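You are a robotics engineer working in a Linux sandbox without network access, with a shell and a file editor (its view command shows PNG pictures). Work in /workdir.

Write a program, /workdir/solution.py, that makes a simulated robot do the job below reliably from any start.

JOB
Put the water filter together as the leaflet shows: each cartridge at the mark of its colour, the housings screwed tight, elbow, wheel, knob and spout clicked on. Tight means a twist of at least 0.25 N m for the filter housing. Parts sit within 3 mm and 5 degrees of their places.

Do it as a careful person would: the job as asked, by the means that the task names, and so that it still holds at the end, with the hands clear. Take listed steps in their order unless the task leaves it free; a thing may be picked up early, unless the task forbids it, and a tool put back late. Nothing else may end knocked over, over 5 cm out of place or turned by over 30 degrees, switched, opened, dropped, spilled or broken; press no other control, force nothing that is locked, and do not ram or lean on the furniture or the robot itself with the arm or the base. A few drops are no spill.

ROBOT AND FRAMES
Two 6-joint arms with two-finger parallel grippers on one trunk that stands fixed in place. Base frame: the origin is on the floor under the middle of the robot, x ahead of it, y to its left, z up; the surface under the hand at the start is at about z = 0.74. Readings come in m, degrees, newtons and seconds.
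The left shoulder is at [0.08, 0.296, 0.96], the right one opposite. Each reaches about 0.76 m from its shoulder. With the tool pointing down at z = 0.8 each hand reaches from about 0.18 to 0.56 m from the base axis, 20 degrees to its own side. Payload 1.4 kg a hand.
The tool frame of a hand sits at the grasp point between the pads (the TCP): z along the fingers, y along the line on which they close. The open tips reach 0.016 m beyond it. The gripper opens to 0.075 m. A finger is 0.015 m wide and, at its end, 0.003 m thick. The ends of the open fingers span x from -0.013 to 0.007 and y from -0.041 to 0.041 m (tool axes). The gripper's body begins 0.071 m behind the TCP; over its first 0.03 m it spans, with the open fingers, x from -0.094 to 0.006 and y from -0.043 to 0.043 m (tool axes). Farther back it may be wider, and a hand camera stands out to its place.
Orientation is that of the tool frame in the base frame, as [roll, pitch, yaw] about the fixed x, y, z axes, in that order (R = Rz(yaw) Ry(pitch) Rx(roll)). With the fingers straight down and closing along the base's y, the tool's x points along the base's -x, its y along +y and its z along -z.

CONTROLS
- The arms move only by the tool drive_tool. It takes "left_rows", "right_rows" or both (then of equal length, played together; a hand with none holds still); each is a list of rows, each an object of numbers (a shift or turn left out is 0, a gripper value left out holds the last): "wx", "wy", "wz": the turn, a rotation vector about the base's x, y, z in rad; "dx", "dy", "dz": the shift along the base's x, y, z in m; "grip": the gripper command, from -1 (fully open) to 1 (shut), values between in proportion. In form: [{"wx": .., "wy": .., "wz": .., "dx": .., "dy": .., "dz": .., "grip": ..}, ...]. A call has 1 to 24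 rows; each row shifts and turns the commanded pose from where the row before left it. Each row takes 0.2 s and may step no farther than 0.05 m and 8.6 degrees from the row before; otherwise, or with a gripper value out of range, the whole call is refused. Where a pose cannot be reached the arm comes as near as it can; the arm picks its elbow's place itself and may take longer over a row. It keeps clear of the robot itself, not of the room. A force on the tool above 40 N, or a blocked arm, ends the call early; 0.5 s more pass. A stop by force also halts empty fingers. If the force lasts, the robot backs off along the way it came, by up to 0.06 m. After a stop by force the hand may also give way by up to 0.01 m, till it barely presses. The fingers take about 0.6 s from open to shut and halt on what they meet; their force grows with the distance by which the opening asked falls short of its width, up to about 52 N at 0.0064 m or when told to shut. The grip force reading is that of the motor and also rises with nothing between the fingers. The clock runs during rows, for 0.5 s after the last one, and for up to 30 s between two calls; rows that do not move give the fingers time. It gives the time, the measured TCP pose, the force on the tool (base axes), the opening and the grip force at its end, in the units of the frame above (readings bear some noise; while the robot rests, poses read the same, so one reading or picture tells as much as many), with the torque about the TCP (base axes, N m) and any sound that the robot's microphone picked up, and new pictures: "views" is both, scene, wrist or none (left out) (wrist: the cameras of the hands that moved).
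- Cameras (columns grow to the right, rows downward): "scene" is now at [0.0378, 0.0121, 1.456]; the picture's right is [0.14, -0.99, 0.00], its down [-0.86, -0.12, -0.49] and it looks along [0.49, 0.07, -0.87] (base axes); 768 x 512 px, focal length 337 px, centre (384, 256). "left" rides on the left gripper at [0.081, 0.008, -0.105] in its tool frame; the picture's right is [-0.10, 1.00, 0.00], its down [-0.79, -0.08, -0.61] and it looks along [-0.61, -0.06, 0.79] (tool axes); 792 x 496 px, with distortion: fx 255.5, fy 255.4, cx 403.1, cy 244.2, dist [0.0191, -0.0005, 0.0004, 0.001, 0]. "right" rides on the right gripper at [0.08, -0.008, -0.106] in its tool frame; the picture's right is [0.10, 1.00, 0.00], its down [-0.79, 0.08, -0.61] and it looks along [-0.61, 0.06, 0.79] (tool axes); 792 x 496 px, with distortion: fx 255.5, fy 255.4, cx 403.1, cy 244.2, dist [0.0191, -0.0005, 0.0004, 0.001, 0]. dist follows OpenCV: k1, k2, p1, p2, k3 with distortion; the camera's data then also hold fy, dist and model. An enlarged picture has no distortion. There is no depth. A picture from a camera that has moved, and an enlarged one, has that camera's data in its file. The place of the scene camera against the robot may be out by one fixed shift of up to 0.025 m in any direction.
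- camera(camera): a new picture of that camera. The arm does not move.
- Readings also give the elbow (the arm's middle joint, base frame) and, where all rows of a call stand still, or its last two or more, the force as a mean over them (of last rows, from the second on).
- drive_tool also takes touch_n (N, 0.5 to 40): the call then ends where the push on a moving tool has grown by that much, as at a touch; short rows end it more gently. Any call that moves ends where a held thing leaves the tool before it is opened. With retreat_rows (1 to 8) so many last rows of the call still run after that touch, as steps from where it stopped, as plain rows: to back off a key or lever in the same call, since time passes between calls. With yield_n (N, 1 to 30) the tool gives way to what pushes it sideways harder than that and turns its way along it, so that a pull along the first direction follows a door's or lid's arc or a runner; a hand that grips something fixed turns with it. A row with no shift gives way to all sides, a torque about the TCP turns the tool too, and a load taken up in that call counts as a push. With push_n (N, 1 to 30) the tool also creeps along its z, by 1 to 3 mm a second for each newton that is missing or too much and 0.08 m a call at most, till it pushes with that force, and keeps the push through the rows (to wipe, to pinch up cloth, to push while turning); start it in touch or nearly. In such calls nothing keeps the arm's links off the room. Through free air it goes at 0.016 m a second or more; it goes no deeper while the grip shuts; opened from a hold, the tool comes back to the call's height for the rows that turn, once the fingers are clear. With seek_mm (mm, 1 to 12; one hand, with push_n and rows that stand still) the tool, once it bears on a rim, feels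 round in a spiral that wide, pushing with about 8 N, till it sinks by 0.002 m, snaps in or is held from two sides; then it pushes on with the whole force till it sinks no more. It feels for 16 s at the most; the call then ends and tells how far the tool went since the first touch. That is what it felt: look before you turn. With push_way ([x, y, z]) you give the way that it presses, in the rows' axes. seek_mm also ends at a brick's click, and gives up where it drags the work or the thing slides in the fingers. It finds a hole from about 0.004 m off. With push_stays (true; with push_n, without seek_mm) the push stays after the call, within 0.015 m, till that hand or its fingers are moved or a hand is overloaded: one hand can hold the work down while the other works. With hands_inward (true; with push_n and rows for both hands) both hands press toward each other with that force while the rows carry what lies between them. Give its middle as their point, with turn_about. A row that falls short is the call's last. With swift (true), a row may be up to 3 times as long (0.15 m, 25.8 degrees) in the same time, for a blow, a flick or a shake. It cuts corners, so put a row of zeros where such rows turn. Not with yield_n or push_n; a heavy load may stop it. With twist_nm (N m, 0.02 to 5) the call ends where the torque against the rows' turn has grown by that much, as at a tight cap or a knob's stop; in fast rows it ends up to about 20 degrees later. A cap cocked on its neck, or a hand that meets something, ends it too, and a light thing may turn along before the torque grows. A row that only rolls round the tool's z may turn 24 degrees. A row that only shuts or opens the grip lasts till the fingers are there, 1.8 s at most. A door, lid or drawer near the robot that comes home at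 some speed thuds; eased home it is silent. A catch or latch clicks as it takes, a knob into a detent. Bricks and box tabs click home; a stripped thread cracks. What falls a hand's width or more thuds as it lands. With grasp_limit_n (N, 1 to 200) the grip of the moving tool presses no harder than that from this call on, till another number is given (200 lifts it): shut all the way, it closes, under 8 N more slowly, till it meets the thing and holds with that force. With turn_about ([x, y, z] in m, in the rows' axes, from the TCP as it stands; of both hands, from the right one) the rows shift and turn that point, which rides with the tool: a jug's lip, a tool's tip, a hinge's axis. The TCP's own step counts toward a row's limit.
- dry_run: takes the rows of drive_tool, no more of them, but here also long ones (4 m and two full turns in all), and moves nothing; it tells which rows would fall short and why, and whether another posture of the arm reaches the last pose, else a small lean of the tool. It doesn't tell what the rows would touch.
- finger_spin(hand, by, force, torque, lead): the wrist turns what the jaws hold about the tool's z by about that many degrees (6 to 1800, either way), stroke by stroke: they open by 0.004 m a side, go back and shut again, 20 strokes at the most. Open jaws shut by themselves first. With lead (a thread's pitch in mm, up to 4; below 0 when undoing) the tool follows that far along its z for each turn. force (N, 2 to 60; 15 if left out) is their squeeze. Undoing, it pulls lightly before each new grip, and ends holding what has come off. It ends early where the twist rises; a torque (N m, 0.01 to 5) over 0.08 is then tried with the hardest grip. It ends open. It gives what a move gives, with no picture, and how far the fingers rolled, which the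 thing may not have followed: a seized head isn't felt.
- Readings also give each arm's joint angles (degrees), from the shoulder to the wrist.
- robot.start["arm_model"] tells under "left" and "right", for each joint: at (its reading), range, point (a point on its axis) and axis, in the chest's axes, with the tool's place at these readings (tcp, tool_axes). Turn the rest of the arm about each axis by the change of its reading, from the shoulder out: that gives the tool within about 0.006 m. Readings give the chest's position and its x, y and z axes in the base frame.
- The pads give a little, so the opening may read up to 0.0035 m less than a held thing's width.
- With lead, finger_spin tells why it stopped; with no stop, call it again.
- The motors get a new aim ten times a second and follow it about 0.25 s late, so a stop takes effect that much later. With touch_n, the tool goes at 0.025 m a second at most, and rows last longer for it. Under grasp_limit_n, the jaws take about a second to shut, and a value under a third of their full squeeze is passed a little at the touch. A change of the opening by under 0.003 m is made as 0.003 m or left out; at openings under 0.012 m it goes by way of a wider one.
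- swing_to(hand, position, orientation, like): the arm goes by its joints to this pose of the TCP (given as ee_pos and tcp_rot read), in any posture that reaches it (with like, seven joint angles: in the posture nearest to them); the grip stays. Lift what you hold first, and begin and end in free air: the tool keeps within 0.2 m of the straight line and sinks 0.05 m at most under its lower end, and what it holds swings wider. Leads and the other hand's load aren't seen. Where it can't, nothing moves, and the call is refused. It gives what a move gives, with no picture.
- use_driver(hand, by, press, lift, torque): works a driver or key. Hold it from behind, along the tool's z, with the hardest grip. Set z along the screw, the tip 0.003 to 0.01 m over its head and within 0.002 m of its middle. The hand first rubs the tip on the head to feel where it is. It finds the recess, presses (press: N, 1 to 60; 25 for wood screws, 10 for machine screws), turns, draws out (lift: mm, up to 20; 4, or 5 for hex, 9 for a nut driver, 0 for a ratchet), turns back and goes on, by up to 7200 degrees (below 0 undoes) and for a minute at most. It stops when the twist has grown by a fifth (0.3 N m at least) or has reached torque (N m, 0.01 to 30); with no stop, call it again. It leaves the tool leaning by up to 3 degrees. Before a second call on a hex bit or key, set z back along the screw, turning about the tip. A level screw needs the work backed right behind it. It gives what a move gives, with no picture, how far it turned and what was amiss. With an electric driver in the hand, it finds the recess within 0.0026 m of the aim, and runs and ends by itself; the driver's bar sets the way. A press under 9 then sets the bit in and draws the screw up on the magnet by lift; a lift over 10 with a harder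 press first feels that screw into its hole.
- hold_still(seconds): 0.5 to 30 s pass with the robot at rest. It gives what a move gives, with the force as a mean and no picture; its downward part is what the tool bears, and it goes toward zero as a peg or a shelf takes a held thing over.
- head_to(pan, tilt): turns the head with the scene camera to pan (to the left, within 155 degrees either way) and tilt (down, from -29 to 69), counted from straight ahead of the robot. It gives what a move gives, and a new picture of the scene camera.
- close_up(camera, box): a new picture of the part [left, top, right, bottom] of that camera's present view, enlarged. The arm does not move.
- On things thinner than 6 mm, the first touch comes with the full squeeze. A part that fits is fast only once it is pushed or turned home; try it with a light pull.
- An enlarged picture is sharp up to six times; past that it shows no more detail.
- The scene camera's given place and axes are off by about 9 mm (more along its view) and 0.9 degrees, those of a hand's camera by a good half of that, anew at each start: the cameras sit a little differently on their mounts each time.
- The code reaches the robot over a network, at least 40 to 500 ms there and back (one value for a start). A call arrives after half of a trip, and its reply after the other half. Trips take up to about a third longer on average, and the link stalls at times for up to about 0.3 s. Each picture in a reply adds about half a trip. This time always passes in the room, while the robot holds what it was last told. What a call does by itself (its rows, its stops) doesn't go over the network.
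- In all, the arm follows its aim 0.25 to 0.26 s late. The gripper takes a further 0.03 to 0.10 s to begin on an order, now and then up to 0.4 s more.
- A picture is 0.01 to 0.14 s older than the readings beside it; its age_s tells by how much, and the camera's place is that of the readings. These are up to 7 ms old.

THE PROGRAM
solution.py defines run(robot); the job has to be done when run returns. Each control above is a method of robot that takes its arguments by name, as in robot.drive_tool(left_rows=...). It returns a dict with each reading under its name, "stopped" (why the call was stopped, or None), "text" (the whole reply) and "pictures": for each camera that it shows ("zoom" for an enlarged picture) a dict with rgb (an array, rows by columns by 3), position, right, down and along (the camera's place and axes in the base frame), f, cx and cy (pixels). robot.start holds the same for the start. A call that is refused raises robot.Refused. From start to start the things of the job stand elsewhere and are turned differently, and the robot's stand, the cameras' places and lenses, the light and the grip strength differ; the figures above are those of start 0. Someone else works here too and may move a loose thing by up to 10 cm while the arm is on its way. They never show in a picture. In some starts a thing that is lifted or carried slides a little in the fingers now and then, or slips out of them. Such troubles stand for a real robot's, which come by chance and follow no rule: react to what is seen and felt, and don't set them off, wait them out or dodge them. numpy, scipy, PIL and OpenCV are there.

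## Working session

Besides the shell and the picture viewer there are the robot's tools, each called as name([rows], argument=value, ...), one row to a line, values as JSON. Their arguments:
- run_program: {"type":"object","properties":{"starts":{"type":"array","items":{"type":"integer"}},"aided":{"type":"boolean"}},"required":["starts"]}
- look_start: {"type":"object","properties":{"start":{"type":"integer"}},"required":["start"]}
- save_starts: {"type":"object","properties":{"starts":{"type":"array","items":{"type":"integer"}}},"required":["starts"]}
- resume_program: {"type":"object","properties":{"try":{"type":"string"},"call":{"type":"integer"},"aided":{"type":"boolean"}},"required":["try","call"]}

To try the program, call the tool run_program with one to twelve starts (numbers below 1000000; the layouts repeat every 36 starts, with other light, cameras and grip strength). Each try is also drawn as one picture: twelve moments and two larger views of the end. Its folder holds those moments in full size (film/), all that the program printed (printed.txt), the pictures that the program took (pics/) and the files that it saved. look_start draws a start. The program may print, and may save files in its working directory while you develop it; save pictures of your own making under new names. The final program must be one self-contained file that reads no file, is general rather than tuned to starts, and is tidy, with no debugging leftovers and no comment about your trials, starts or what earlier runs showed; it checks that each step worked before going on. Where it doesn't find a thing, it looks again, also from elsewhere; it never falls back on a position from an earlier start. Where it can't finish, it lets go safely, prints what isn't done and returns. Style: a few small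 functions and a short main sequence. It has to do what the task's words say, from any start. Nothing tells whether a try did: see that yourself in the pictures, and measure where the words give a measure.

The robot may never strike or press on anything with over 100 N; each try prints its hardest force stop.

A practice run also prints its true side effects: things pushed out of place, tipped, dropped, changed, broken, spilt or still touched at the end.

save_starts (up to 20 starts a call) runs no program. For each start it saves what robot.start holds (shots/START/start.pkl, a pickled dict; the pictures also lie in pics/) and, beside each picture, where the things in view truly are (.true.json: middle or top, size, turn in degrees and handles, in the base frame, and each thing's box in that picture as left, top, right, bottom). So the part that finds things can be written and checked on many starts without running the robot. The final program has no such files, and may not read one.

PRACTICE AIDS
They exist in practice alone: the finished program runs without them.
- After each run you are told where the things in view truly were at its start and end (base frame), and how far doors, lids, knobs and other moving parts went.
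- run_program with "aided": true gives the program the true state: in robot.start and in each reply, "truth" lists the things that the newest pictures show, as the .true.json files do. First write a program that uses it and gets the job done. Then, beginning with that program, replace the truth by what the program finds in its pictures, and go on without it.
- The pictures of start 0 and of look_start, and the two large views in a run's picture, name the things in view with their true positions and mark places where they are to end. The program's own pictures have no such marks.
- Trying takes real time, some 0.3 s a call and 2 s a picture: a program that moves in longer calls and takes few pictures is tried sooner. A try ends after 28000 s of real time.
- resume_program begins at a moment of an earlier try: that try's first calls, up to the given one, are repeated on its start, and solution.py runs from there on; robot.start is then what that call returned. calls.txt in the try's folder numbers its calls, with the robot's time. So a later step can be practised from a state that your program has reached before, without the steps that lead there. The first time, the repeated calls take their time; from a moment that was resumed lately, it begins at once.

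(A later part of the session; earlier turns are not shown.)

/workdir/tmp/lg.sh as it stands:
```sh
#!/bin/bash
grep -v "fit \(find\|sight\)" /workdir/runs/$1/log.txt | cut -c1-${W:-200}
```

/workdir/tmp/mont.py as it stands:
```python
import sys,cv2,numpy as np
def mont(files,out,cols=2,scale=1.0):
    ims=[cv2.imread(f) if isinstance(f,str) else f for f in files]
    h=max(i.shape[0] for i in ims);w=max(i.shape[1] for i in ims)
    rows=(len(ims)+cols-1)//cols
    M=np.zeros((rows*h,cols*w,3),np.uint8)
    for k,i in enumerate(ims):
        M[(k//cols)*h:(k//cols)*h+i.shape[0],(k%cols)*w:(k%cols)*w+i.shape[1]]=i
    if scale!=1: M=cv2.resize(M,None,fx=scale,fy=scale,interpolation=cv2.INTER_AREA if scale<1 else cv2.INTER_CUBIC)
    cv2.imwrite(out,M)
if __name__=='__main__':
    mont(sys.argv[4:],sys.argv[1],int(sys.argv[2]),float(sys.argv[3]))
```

View /workdir/tmp/m.png

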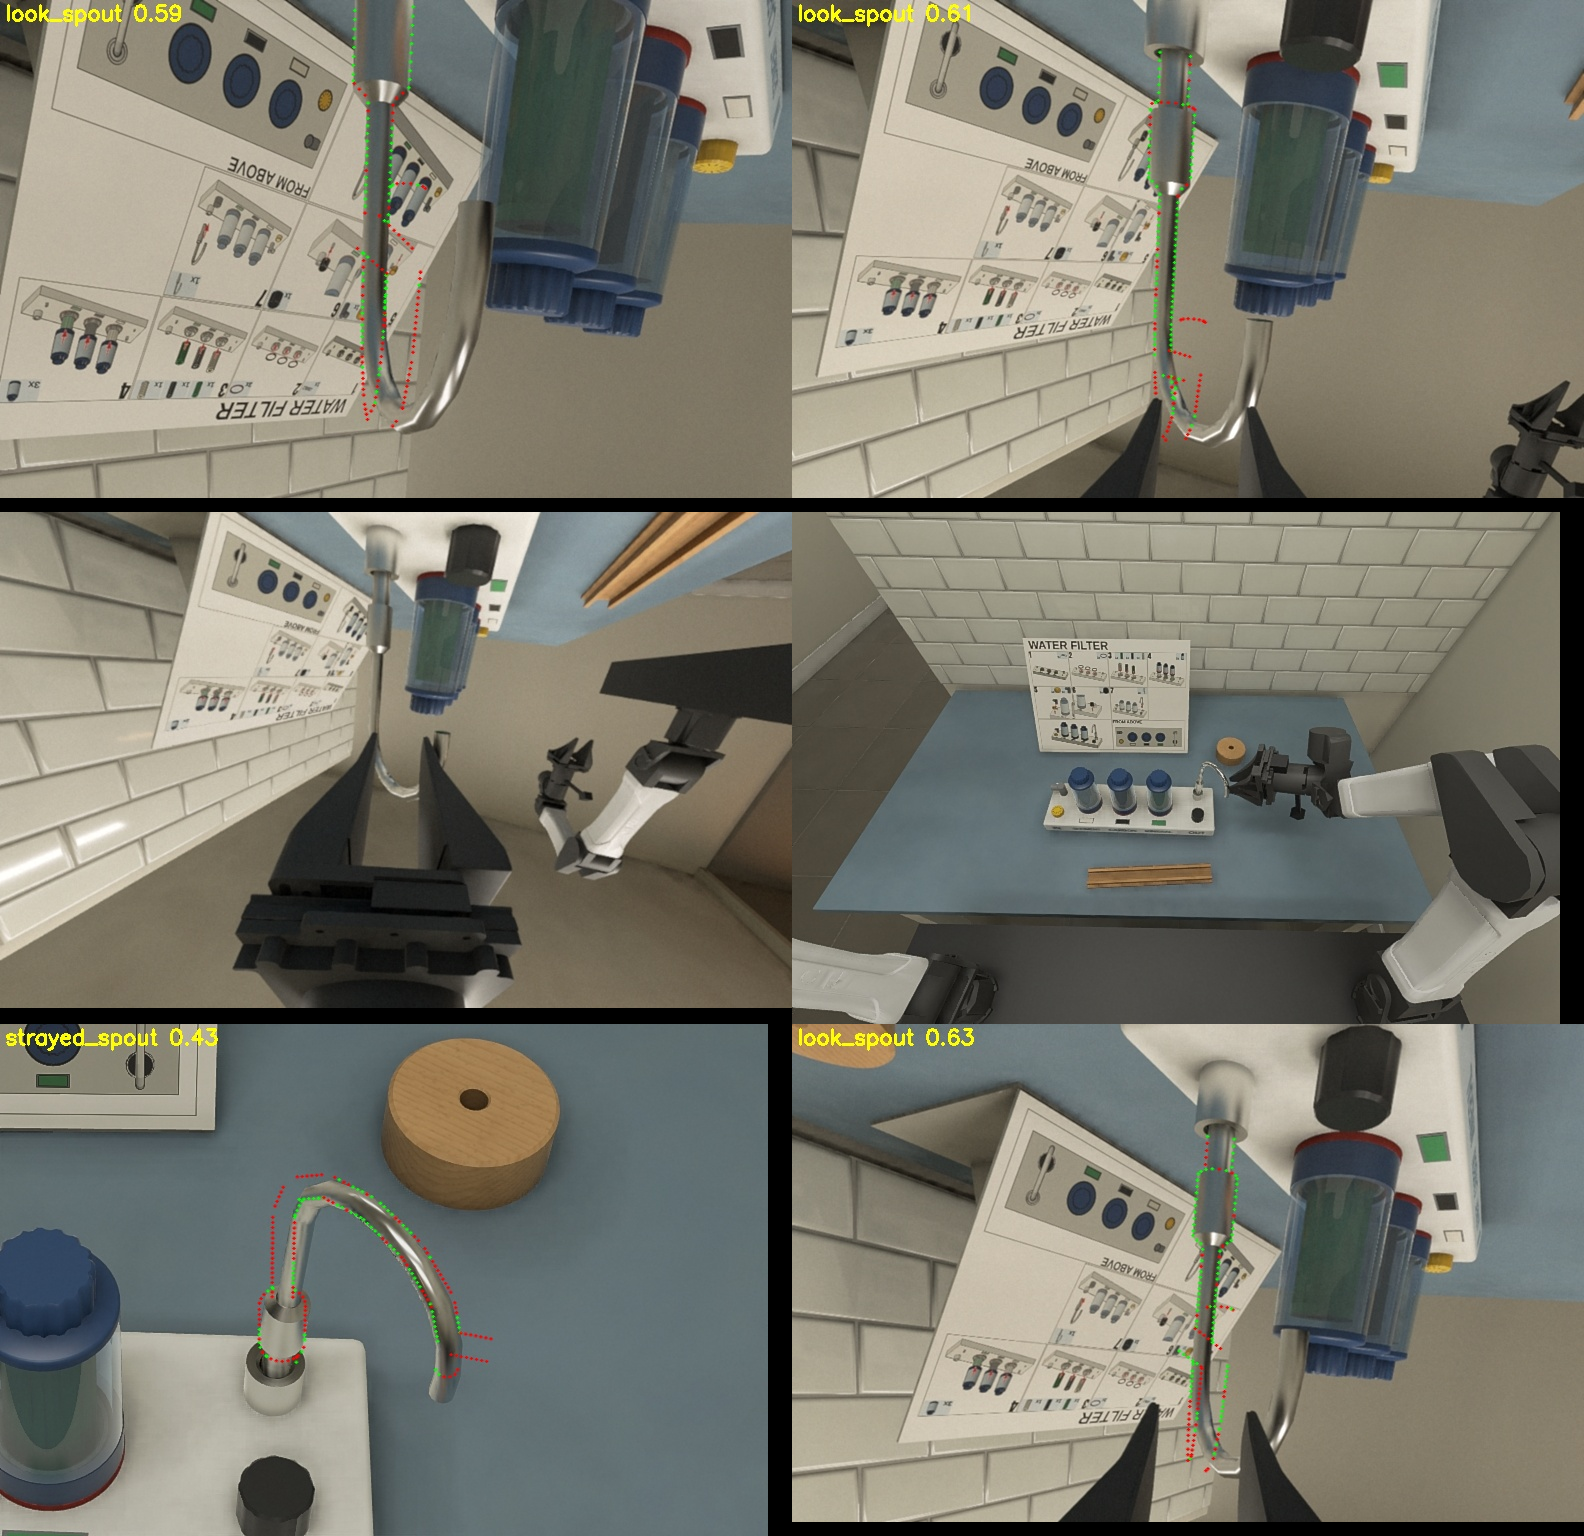

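```bash
cd /workdir && for s in 216 217 218 219 220 222 223 225; do echo "== $s"; W=170 tmp/lg.sh 030_start$s | grep -v "   down\|  press\|\] press [0-9]" | awk '/STEP 12/{f=1} f' | grep -v "fit strayed\|look_at_base" | cut -c1-150 | head -24; done; cat tmp/t18.py
```

```text
== 216
[1084 1629s] === STEP 12 spout
[1088 1629s] take spout left h-22 l57 [ 0.  0. 54.]
[1091 1637s]   fit look spout share 0.73 n 132 at [ 559.21 -121.52  745.38] step [0.35 0.5  0.05] [ 0.44 -0.21  1.52] sd [0.98 0.62 0.46]
[1093 1640s]   fit look spout share 0.68 n 119 at [ 560.92 -119.    745.65] step [0.4  2.16 0.23] [ 0.08 -0.16 -1.32] sd [1.02 0.53 0.29]
[1097 1646s] gripped spout 16.799999999999997 err [-0.27  0.05  1.  ]
[1100 1650s] bring True h-28 l60 [ 0.52 -0.    0.77]
[1104 1653s]   fit look_in_hand spout share 0.65 n 93 at [517.19  -5.01 824.94] step [ 0.16 -0.09  0.15] [-0.63  0.31  0.  ] sd [0.71 0.43 0.29]
[1104 1653s]   fit look_in_hand spout share 0.68 n 94 at [515.16  -3.78 825.82] step [ 2.9  -1.69  0.63] [ 2.39  5.41 -0.08] sd [1.22 0.72 0.37]
[1120 1673s]    coaxed [-3.73 -0.61 15.89] [ 6.  -3.  -0.4]
[1121 1674s]    relaxed [-3.69 -1.   20.83] [ 1.2 -0.6 -2.2]
[1125 1676s]   fit look_in_hand spout share 0.67 n 93 at [515.65  -1.43 821.88] step [ 0.19 -0.08  0.18] [-0.53  0.24 -0.  ] sd [0.71 0.42 0.29]
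[1125 1676s]   fit look_in_hand spout share 0.68 n 96 at [513.66  -0.18 822.82] step [ 2.86 -1.65  0.75] [ 2.48  5.22 -0.06] sd [1.2  0.7  0.36]
[1125 1676s] lined up off [-0.89 -2.78 46.46] tilt [ 0.09 -0.08  0.2 ] F [ 0.   0.5 -1.3] M [-0.03 -0.03  0.02] w 16.8
[1146 1700s] swivel 105.0 right h77 l60 [ 80.   0. 119.] -105.0
[1152 1721s]   fit look spout share 0.70 n 145 at [516.87  -1.39 775.58] step [-1.29  1.53  0.16] [ 2.27  1.16 -4.32] sd [0.4  1.81 0.99]
[1154 1725s]   fit look spout share 0.72 n 157 at [516.08  -1.94 775.82] step [-0.79 -0.55  0.24] [-0.14 -0.16  5.08] sd [0.37 1.01 0.43]
[1159 1731s] gripped spout 8.0 err [ 0.21 -0.21  0.78]
[1166 1746s]   fit look spout share 0.73 n 146 at [516.54  -2.8  773.93] step [0.12 0.04 1.01] [ 0.83 -1.91 -3.77] sd [0.87 0.46 0.74]
[1166 1746s] measured off [-0.06  0.1   1.01] tilt [ 1.68  1.22 -3.03] F [-0.9 -1.8 -0.4] M [0.03 0.03 0.  ] w 16.1
[1166 1746s] press grip right h74 l68
[1170 1758s]   fit look spout share 0.57 n 162 at [517.11  -2.3  774.39] step [0.68 0.54 1.47] [ 0.93 -3.42  0.55] sd [0.7  3.15 0.66]
[1172 1761s]   fit look spout share 0.64 n 128 at [517.17  -2.36 774.8 ] step [ 0.06 -0.06  0.41] [ 0.24  0.57 -0.32] sd [0.48 1.41 0.69]
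[1176 1766s] gripped spout 16.799999999999997 err [-0.16 -0.38  0.61]
[1179 1766s]   fit look_in_hand spout share 0.59 n 94 at [518.01  -2.59 775.07] step [ 0.15 -0.12  0.24] [-0.01 -0.35  0.05] sd [0.29 0.86 0.67]
== 217
[1049 1655s] === STEP 12 spout
[1053 1655s] take spout left h-53 l68 [ 0.  0. 88.]
[1057 1667s]   fit look spout share 0.75 n 169 at [ 595.26 -205.3   745.18] step [ 0.38 -0.02  0.31] [ 0.27 -0.52  1.37] sd [0.51 0.79 0.34]
[1059 1670s]   fit look spout share 0.59 n 133 at [ 594.37 -205.56  744.6 ] step [-0.12  0.12 -0.45] [-0.13 -0.1   1.11] sd [0.73 0.95 0.42]
[1063 1677s] gripped spout 7.8 err [-0.08 -0.31 -0.08]
[1066 1682s] bring True h39 l72 [0.56 0.27 0.77]
[1071 1690s]   fit look_in_hand spout share 0.79 n 106 at [560.02 270.13 835.11] step [ 0.2  -0.3   1.24] [-0.18 -0.96 -0.24] sd [0.59 0.49 0.23]
[1071 1690s]   fit look_in_hand spout share 0.79 n 103 at [561.78 271.52 835.39] step [0.97 0.25 1.48] [ 0.37 -1.6  -0.28] sd [0.66 0.61 0.25]
[1089 1715s]    coaxed [-2.23 -0.87 11.18] [3.5 0.4 0.4]
[1090 1717s]    relaxed [-1.29 -0.57 14.94] [ 1.3 -1.3  0.8]
[1091 1721s]    coaxed [-2.52 -1.09 10.05] [2.3 1.9 0. ]
[1092 1722s]    relaxed [-1.16 -0.1  12.92] [ 0.5 -0.1 -1.3]
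[1093 1726s]    coaxed [-2.7  -1.37  7.23] [2.5 0.4 0.5]
[1094 1728s]    relaxed [-2.   -0.49 10.25] [-1.5  1.3  0.7]
[1095 1731s]    coaxed [-2.71 -1.34  5.58] [3.  0.2 0.7]
[1096 1733s]    relaxed [-1.95 -0.6   8.34] [ 0.5  0.3 -1.5]
[1097 1737s]    coaxed [-2.89 -1.58  2.28] [3.4 2.3 0.6]
[1098 1738s]    relaxed [-2.03 -0.54  5.76] [ 1.2 -0.3 -1.2]
[1099 1742s]    coaxed [-3.09 -1.53  1.09] [0.8 2.2 0. ]
[1100 1744s]    relaxed [-1.91 -0.87  3.53] [ 1.5  0.4 -0.4]
[1101 1747s]    coaxed [-2.87 -1.41  1.21] [1.  1.1 1.5]
[1102 1749s]    relaxed [-1.96 -1.25  3.29] [-0.8  0.8 -0.8]
[1104 1753s] press grip left h-6 l60
[1107 1758s]   fit look spout share 0.89 n 140 at [559.57 273.46 775.41] step [2.56 0.46 0.41] [-0.54  1.18  0.55] sd [2.15 0.38 0.64]
== 218
[1125 1762s] === STEP 12 spout
[1129 1762s] take spout right h-9 l58 [ 0.  0. 54.]
[1132 1771s]   fit look spout share 0.82 n 139 at [ 652.09 -176.92  745.32] step [0.21 0.54 0.52] [ 0.24 -0.04 -0.5 ] sd [1.01 0.33 0.37]
[1134 1773s]   fit look spout share 0.71 n 118 at [ 652.26 -176.94  745.95] step [-0.14 -0.25  0.58] [ 0.09 -0.03 -0.34] sd [0.95 0.34 0.27]
[1136 1777s] gripped spout 16.6 err [-1.17 -0.38 -0.42]
[1139 1782s] bring True h-10 l60 [ 0.59 -0.02  0.77]
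[1143 1785s]   fit look_in_hand spout share 0.73 n 109 at [592.83 -24.59 827.41] step [0.37 0.11 0.13] [-0.16  0.04  0.28] sd [0.79 0.16 0.27]
[1143 1785s]   fit look_in_hand spout share 0.72 n 104 at [588.64 -24.11 828.55] step [ 4.86 -0.27  0.57] [0.78 9.07 0.51] sd [1.68 0.27 0.44]
[1165 1812s] swivel 105.0 right h80 l75 [ 80.   0. 119.] -105.0
[1169 1823s]   fit look spout share 0.76 n 170 at [589.16 -19.76 776.1 ] step [-2.24  2.61  0.17] [1.5  1.58 1.71] sd [0.32 1.69 0.36]
[1171 1826s]   fit look spout share 0.67 n 153 at [589.99 -19.57 776.92] step [0.83 0.19 0.82] [-1.42 -0.36  0.55] sd [0.31 0.97 0.39]
[1175 1832s] gripped spout 8.0 err [ 0.22 -0.1   0.5 ]
[1182 1848s]   fit look spout share 0.76 n 172 at [591.25 -21.35 776.84] step [0.52 1.65 1.84] [ 1.95 -1.52 -2.57] sd [0.7  0.32 0.35]
[1182 1848s] measured off [-1.6   0.68  1.84] tilt [ 1.74  1.76 -0.33] F [-0.7 -0.4 -0.3] M [ 0.01  0.02 -0.01] w 16.0
[1182 1848s] press grip right h65 l75
[1186 1861s]   fit look spout share 0.69 n 148 at [588.87 -21.95 776.31] step [-1.86  1.05  1.31] [-0.42 -2.25  1.94] sd [0.97 2.18 0.32]
[1188 1864s]   fit look spout share 0.71 n 112 at [589.31 -21.87 776.09] step [ 0.44  0.09 -0.22] [ 0.92 -0.22 -1.19] sd [0.52 1.25 0.49]
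[1190 1868s] gripped spout 16.6 err [-1.56 -0.14  0.2 ]
[1193 1868s]   fit look_in_hand spout share 0.75 n 71 at [589.79 -21.85 775.86] step [ 0.13  0.11 -0.25] [-0.04 -0.22  0.02] sd [0.3  0.73 0.61]
[1193 1868s]   fit look_in_hand spout share 0.73 n 67 at [587.26 -27.78 777.86] step [1.25 2.85 1.09] [-9.03  3.54 -0.35] sd [0.89 2.32 1.22]
[1206 1885s]   !! drive_tool None {'heard': 'snap'}
[1207 1888s] relaxed off [-0.8   1.1  -1.76] tilt [0.09 0.33 0.09] F [3.1 0.1 1.8] M [-0.17  0.25  0.27] w 17.0
[1216 1907s] cpu 92.148267081
== 219
[1043 1819s] === STEP 12 spout
[1047 1819s] take spout right h-20 l57 [ 0.  0. 54.]
[1050 1829s]   fit look spout share 0.75 n 129 at [ 604.46 -376.86  745.22] step [ 0.14 -0.33  1.15] [ 0.1  -0.08 -0.97] sd [0.93 0.45 0.41]
[1052 1832s]   fit look spout share 0.63 n 113 at [ 604.38 -376.49  745.08] step [-0.34  0.36 -0.08] [-0.02 -0.13 -0.07] sd [1.09 0.65 0.32]
[1055 1838s] gripped spout 16.799999999999997 err [-0.51 -0.55 -0.11]
[1058 1843s] bring True h-0 l60 [ 0.57 -0.22  0.77]
[1062 1846s]   fit look_in_hand spout share 0.73 n 99 at [ 567.21 -218.46  822.08] step [ 0.   -0.06  0.47] [-0.31 -0.03  0.  ] sd [0.82 0.13 0.23]
[1062 1846s]   fit look_in_hand spout share 0.67 n 96 at [ 565.2  -218.43  822.64] step [5.87 0.02 0.43] [-0.35  8.28  0.13] sd [1.56 0.22 0.62]
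[1083 1876s] swivel 135.0 right h45 l75 [ 80.   0. 119.] -94.5
[1086 1883s]   fit look spout share 0.68 n 184 at [ 565.38 -217.11  775.4 ] step [-1.05 -1.31 -0.27] [1.05 2.29 3.72] sd [1.24 2.7  0.43]
[1088 1886s]   fit look spout share 0.78 n 178 at [ 565.17 -216.59  776.58] step [-0.21  0.52  1.18] [-1.01  0.42 -0.08] sd [0.31 0.96 0.21]
[1090 1890s] gripped spout 8.1 err [ 0.72 -1.95 -0.01]
[1097 1906s]   fit look spout share 0.56 n 196 at [ 565.79 -216.57  777.26] step [0.18 0.06 2.26] [ 2.29  1.9  -2.4 ] sd [0.84 0.6  0.47]
[1097 1906s] measured off [-0.06  0.18  2.26] tilt [-0.93  2.9  41.66] F [-0.5 -1.  -0.5] M [0.01 0.01 0.05] w 15.9
[1097 1906s] swivel 41.664610680859624 right h27 l60 [ 80.   0. 119.] -41.664610680859624
[1100 1916s]   fit look spout share 0.72 n 145 at [ 566.68 -214.74  775.12] step [1.07 1.89 0.12] [ 0.6  -2.16 -4.33] sd [1.35 0.93 0.91]
[1102 1920s]   fit look spout share 0.80 n 151 at [ 566.07 -214.26  775.65] step [-0.61  0.48  0.53] [-0.03  0.5  -0.49] sd [0.99 0.62 0.54]
[1105 1926s] gripped spout 8.1 err [0.89 0.52 0.5 ]
[1111 1935s]   fit look spout share 0.71 n 133 at [ 566.58 -216.8   776.79] step [0.28 0.31 0.71] [ 1.44 -1.86 -8.32] sd [0.92 0.42 0.72]
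[1111 1935s] measured off [-0.31  0.28  0.71] tilt [  1.81   1.51 -13.13] F [ 0.3  0.3 -1.4] M [ 0.01 -0.01 -0.02] w 16.1
[1111 1935s] swivel -13.155474538523583 right h17 l60 [ 80.   0. 119.] 13.155474538523583
[1114 1942s]   fit look spout share 0.73 n 172 at [ 567.22 -216.41  775.03] step [ 0.91  0.7  -1.05] [ 0.66 -2.23  5.98] sd [1.06 0.32 0.59]
[1116 1946s]   fit look spout share 0.79 n 143 at [ 566.74 -215.72  775.28] step [-0.48  0.69  0.25] [-0.23  0.31 -0.16] sd [1.18 0.44 0.55]
[1120 1953s] gripped spout 8.1 err [-0.27 -0.85 -0.09]
== 220
[1093 1443s] === STEP 12 spout
[1097 1443s] take spout right h-9 l57 [ 0.  0. 54.]
[1103 1462s]   fit look spout share 0.76 n 129 at [ 514.81 -175.17  744.68] step [0.74 0.41 0.28] [ 0.27 -0.01 -0.13] sd [1.14 0.38 0.4 ]
[1105 1464s]   fit look spout share 0.47 n 113 at [ 514.47 -176.    745.7 ] step [ 0.26 -1.02  0.7 ] [0.33 0.18 0.53] sd [1.11 0.78 0.46]
[1105 1464s] SETBACK Setback('the spout is not where it was') ['persist', 'mount', 'plug', 'fetch', 'pick', 'take', 'approach', 'look']
[1119 1479s] take spout right h-10 l57 [ 0.  0. 54.]
[1123 1490s]   fit look spout share 0.83 n 128 at [ 515.03 -176.29  745.51] step [ 0.26 -0.53  1.08] [-0.34 -0.06  0.19] sd [1.46 0.49 0.36]
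[1125 1492s]   fit look spout share 0.50 n 113 at [ 514.95 -176.21  746.36] step [ 0.13 -0.23  0.63] [0.23 0.13 0.04] sd [1.13 0.76 0.42]
[1125 1492s] SETBACK Setback('the spout is not where it was') ['persist', 'mount', 'plug', 'fetch', 'pick', 'take', 'approach', 'look']
[1139 1507s] take spout right h-9 l57 [ 0.  0. 54.]
[1143 1517s]   fit look spout share 0.79 n 129 at [ 513.34 -174.62  745.41] step [-1.46  1.44 -0.29] [ 0.35 -0.06  0.5 ] sd [1.03 0.36 0.38]
[1145 1520s]   fit look spout share 0.54 n 111 at [ 512.77 -175.87  745.98] step [ 0.12 -1.01  0.42] [0.1  0.16 0.72] sd [1.19 0.78 0.54]
[1147 1523s] gripped spout 16.7 err [-0.55  1.23  1.15]
[1150 1527s] bring True h-3 l60 [0.5  0.01 0.77]
[1154 1529s]   fit look_in_hand spout share 0.56 n 93 at [502.69   5.07 828.15] step [-0.03  0.1   1.13] [-0.2  -0.07 -0.01] sd [0.93 0.14 0.36]
[1154 1529s]   fit look_in_hand spout share 0.66 n 88 at [506.74   4.97 828.61] step [1.63 0.05 1.57] [-0.26 -2.61 -0.  ] sd [1.64 0.14 0.62]
[1154 1529s] bring True h-3 l57 [0.5  0.01 0.77]
[1158 1531s]   fit look_in_hand spout share 0.68 n 90 at [500.23   5.53 824.77] step [0.01 0.04 0.06] [-0.14  0.06 -0.  ] sd [0.85 0.12 0.3 ]
[1158 1531s]   fit look_in_hand spout share 0.64 n 94 at [492.82   5.8  825.63] step [ 5.99 -0.08 -0.59] [ 0.33 14.82  0.4 ] sd [2.04 0.21 0.64]
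[1171 1545s]    coaxed [ 2.48  2.44 20.57] [-0.5  0.1  3.5]
[1172 1546s]    relaxed [ 2.7   3.51 22.07] [-2.1 -2.8  0.1]
[1176 1548s]   fit look_in_hand spout share 0.72 n 89 at [497.28   3.12 814.87] step [-0.    0.02  0.18] [ 0.1  0.1 -0. ] sd [0.8  0.13 0.26]
[1176 1548s]   fit look_in_hand spout share 0.60 n 92 at [490.84   3.38 815.65] step [ 4.54 -0.17 -0.22] [ 0.6  12.2   0.13] sd [1.81 0.19 0.62]
[1176 1548s] lined up off [ 0.88 -1.35 39.18] tilt [-0.5  -0.13 -0.06] F [ 0.1 -0.4 -1.1] M [ 0.06 -0.01 -0.01] w 16.7
== 222
[1015 1343s] === STEP 12 spout
[1019 1343s] take spout right h-40 l57 [ 0.  0. 54.]
[1025 1360s]   fit look spout share 0.53 n 129 at [ 632.35 -342.29  744.72] step [ 3.82 -2.16  0.37] [ 0.38 -0.23  0.99] sd [1.02 0.9  0.53]
[1027 1363s]   fit look spout share 0.52 n 116 at [ 631.15 -343.25  745.58] step [-0.34 -1.09  0.71] [0.17 0.11 0.83] sd [1.03 0.86 0.51]
[1029 1366s] gripped spout 16.7 err [-0.42  0.48 -0.78]
[1032 1370s] bring True h40 l60 [0.55 0.17 0.77]
[1037 1378s]   fit look_in_hand spout share 0.73 n 96 at [556.39 167.88 825.76] step [-0.16  0.12  0.55] [-0.36 -0.33  0.  ] sd [0.65 0.64 0.36]
[1037 1378s]   fit look_in_hand spout share 0.70 n 104 at [551.56 163.02 827.49] step [1.45 1.63 1.61] [-7.02  6.45  0.51] sd [1.51 1.48 0.54]
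[1054 1396s]    coaxed [1.66 0.71 2.06] [ 2.5  2.1 -0.6]
[1055 1397s]    relaxed [2.48 1.71 2.46] [-2.5 -1.4  0. ]
[1056 1401s]    coaxed [ 1.15  1.16 -1.65] [-0.4 -0.8  3.3]
[1057 1402s]    relaxed [2.95 2.   0.95] [-1.8 -0.9  0. ]
[1071 1415s]   !! drive_tool None {'heard': 'snap'}
[1072 1418s] relaxed off [ 4.52 -4.32 -0.85] tilt [-1.03 -0.84  0.08] F [ 0.4 -0.6 -2.3] M [ 0.18 -0.33  0.01] w 16.7
[1080 1436s] cpu 70.848349454
== 223
[979 1305s] === STEP 12 spout
[983 1305s] take spout right h-15 l70 [ 0.  0. 88.]
[989 1323s]   fit look spout share 0.77 n 186 at [ 605.41 -318.86  746.11] step [-1.97  1.7   2.44] [ 0.14 -0.02 -0.76] sd [0.61 0.24 0.21]
[991 1325s]   fit look spout share 0.76 n 145 at [ 604.73 -321.28  746.86] step [-0.58 -2.65  0.61] [ 0.18 -0.02  0.15] sd [0.83 0.37 0.26]
[993 1328s] gripped spout 7.8 err [-0.55 -0.03 -0.12]
[996 1332s] bring True h58 l72 [0.54 0.14 0.77]
[1001 1340s]   fit look_in_hand spout share 0.72 n 113 at [545.35 133.23 826.54] step [0.18 0.02 0.33] [-0.07  0.33  0.02] sd [0.45 0.75 0.3 ]
[1001 1340s]   fit look_in_hand spout share 0.73 n 111 at [546.87 135.79 826.82] step [0.86 1.39 0.6 ] [ 0.69 -0.2  -0.26] sd [0.55 1.06 0.4 ]
[1016 1356s]    coaxed [-1.53 -2.37 11.38] [1.  1.6 1. ]
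[1017 1358s]    relaxed [ 0.12 -2.07 13.  ] [ 1.9  0.9 -0.7]
[1018 1362s]    coaxed [-1.89 -2.55  7.44] [1.4 2.  2. ]
[1019 1363s]    relaxed [-0.28 -1.46 10.14] [ 0.7  0.6 -1.5]
[1020 1367s]    coaxed [-1.61 -2.87  4.74] [2.4 3.1 1.8]
[1021 1368s]    relaxed [-0.4  -2.26  6.64] [-1.6 -0.6  0.1]
[1022 1372s]    coaxed [-1.95 -2.87  1.78] [1.8 2.1 2.2]
[1023 1374s]    relaxed [-0.26 -2.35  3.87] [ 3.1  1.2 -0.7]
[1024 1377s]    coaxed [-1.66 -3.04 -0.1 ] [4.3 3.5 2.3]
[1025 1379s]    relaxed [-0.16 -2.84  3.01] [ 1.1  1.7 -1.5]
[1027 1383s] press grip left h-17 l60
[1033 1400s]   fit look spout share 0.80 n 131 at [546.56 134.7  775.77] step [ 2.2  -1.18  0.77] [-1.31  0.95  0.79] sd [2.26 0.88 0.69]
[1035 1403s]   fit look spout share 0.87 n 126 at [547.15 136.09 775.84] step [0.59 1.39 0.07] [ 0.9   2.2  -1.95] sd [1.3  0.55 0.27]
[1037 1406s] gripped spout 16.799999999999997 err [-0.49  0.08 -0.53]
[1040 1406s]   fit look_in_hand spout share 0.62 n 73 at [546.81 135.68 776.4 ] step [-0.24 -0.23  0.56] [-0.27  0.13  0.01] sd [0.88 0.42 0.51]
[1040 1406s]   fit look_in_hand spout share 0.70 n 73 at [542.93 137.59 777.56] step [-1.45  0.39  1.5 ] [ 1.09  2.94 -0.08] sd [2.12 0.97 0.38]
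== 225
[987 1278s] === STEP 12 spout
[991 1278s] take spout right h29 l72 [ 0.  0. 88.]
[997 1302s]   fit look spout share 0.71 n 199 at [ 650.17 -161.24  745.42] step [-2.16  5.37  0.95] [ 0.12 -0.02 -0.42] sd [0.59 0.3  0.26]
[999 1304s]   fit look spout share 0.79 n 150 at [ 650.6  -161.33  745.9 ] step [ 0.36 -0.04  0.53] [-0.05 -0.03 -0.03] sd [0.56 0.4  0.32]
[1002 1308s] gripped spout 7.8 err [ 0.02 -0.34 -0.26]
[1005 1312s] bring False h-0 l-18 [ 0.3  -0.36  0.75]
[1008 1319s]   fit look_in_hand spout share 0.85 n 120 at [ 296.73 -357.32  786.16] step [0.64 0.22 0.17] [-0.1  -0.22  0.11] sd [0.25 0.24 0.61]
[1008 1319s]   fit look_in_hand spout share 0.83 n 119 at [ 296.78 -357.33  786.02] step [0.69 0.27 0.29] [ 0.11 -0.38  0.15] sd [0.27 0.28 0.93]
[1028 1337s]   fit look spout share 0.63 n 166 at [ 299.5  -362.74  753.07] step [ 1.49 -0.23 -0.41] [0.01 0.1  2.19] sd [0.35 0.19 0.72]
[1028 1337s] take spout right h2 l-5 [ 0.  0. 88.]
[1031 1341s]   fit look spout share 0.55 n 172 at [ 299.35 -362.6   753.  ] step [-0.38 -0.34 -0.39] [ 0.02  0.2  -0.32] sd [0.5  0.19 0.87]
[1033 1343s]   fit look spout share 0.55 n 166 at [ 300.42 -359.48  752.91] step [-0.28  0.33 -0.48] [ 0.06  0.23 -1.87] sd [0.27 0.14 0.62]
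[1036 1347s] gripped spout 7.5 err [-0.75  0.42 -0.24]
[1039 1351s] bring True h44 l85 [0.56 0.28 0.77]
[1045 1365s]   fit look_in_hand spout share 0.71 n 139 at [565.18 279.77 821.25] step [1.09 1.01 0.3 ] [-0.85  0.63  1.73] sd [0.5  0.55 0.3 ]
[1045 1365s]   fit look_in_hand spout share 0.82 n 137 at [565.92 280.85 822.17] step [3.98 3.78 1.1 ] [-1.97  1.98 -0.26] sd [0.52 0.65 0.26]
[1045 1365s] bring True h44 l88 [0.56 0.28 0.77]
[1049 1366s]   fit look_in_hand spout share 0.82 n 130 at [560.72 280.22 810.88] step [-0.1  -0.12 -0.25] [-0.01 -0.   -0.2 ] sd [0.43 0.54 0.27]
[1049 1366s]   fit look_in_hand spout share 0.84 n 130 at [559.79 279.12 810.6 ] step [-0.56 -0.69 -0.5 ] [-0.36  0.3  -0.18] sd [0.5  0.69 0.24]
[1065 1384s]    coaxed [-1.67 -1.32 -0.77] [0.8 1.8 2.9]
[1066 1385s]    relaxed [-0.5  -0.26  3.51] [ 1.  -0.4 -0.2]
[1067 1389s]    coaxed [-2.74 -2.85 -0.62] [4.8 5.9 2.3]
[1068 1391s]    relaxed [-2.66 -1.22  3.85] [ 7.9 10.3 -1.7]
[1070 1396s] swivel -29.99999405538689 left h-16 l60 [ 0.  0. 54.] 29.99999405538689
exec(open('/workdir/tmp/dev.py').read())
only=os.environ.get('ONLY','')
for n in map(int,sys.argv[1:]):
    cell=truthcell(n);out=[];t0=time.time()
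    flip=cell.base.X[1,0]>0;necks=[shift(x,0,DECK) for x in NECKS];o=necks[::-1] if flip else necks
    S=[(r,raised(s,.0215),4) for r,s in zip(cell.rings,necks)]+[(c,s,24) for c,s in list(zip(cell.cartridges,necks))[::1 if flip else -1]]+[(h,raised(s,.012),80) for h,s in zip(cell.housings,o)]
    S+=[(cell.elbow,shift(-170,28,DECK)@pose(rz(math.pi)),14),(cell.wheel,shift(-170,-28,DECK),8),(cell.knob,shift(160,-28,DECK),12),(cell.spout,shift(160,30,DECK)@pose(rz(-math.pi/2)),22)]
    for th,seat,rise in S:
        if th.local is None: continue
        txt=th.kind.name[:5]+':';t1=time.time()
        if not only or th.kind.name[:5] in only:
          p=Plan(th,seat,rise*MM+0.012)
          try:
            for k in range(5):
                arm,way,T=p.take();txt+=f' {arm.name[0]} '+desc(T)
                th.put(T@inv(way.T));th.carrier=arm;th.local=inv(T)@th.local;arm.held=th;arm.way=way
                final,X=p.bring(arm);txt+='>'+desc(X@inv(th.local))
                arm.held=None;th.put(X)
                if final:break
            if th.kind is HOUSING:
                arm,way,a=stroke(th,HANDLES[HOUSING],-120*DEG);txt+=' S %s %s %.0f'%(arm.name[0],desc(th.X@way.T),a/DEG)
            elif not th.kind.round:
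                A=swivels(th,seat);yaw=bearing((inv(cell.base.X@seat)@th.X)[:3,0]);left=-min(A,key=lambda a:abs(wrap(a-yaw))+0.01*abs(a))
                while abs(left)>0.1:
                    arm,way,a=stroke(th,HANDLES[th.kind],left);txt+=' S %s %s @%.0f %.0f'%(arm.name[0],desc(th.X@way.T),way.at[0]/MM,a/DEG);left-=a;th.put(th.X@pose(rz(a)))
                    if abs(left)<=0.1:
                        arm,way,a=stroke(th,th.kind.grips,1e-6);txt+=' P %s %s'%(arm.name[0],desc(th.X@way.T))
          except Setback as e: txt+=' FAIL '+str(e)[:18]
          out.append(txt+' %.0fs'%(time.time()-t1))
        th.put(cell.base.X@seat@(shift(0,0,-8) if th.kind is HOUSING else shift(0,0,-21.5) if th.kind is RING else np.eye(4)),cell.base)
    print(n,cell.base.X[:2,3],'%.0f'%(bearing(cell.base.X[:3,0])/DEG),' | '.join(out),flush=True)
```

```bash
cd /workdir/runs && python ../tmp/mont.py ../tmp/m.png 3 0.8 030_start220/f1103_look_spout.jpg 030_start220/f1105_look_spout.jpg 030_start222/f1025_look_spout.jpg 030_start219/f1088_look_spout.jpg 030_start219/f1097_look_spout.jpg 030_start218/f1182_look_spout.jpg 030_start217/f1107_look_spout.jpg 030_start225/f1031_look_spout.jpg 030_start216/f1170_look_spout.jpg
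```

```text
(no output)
```

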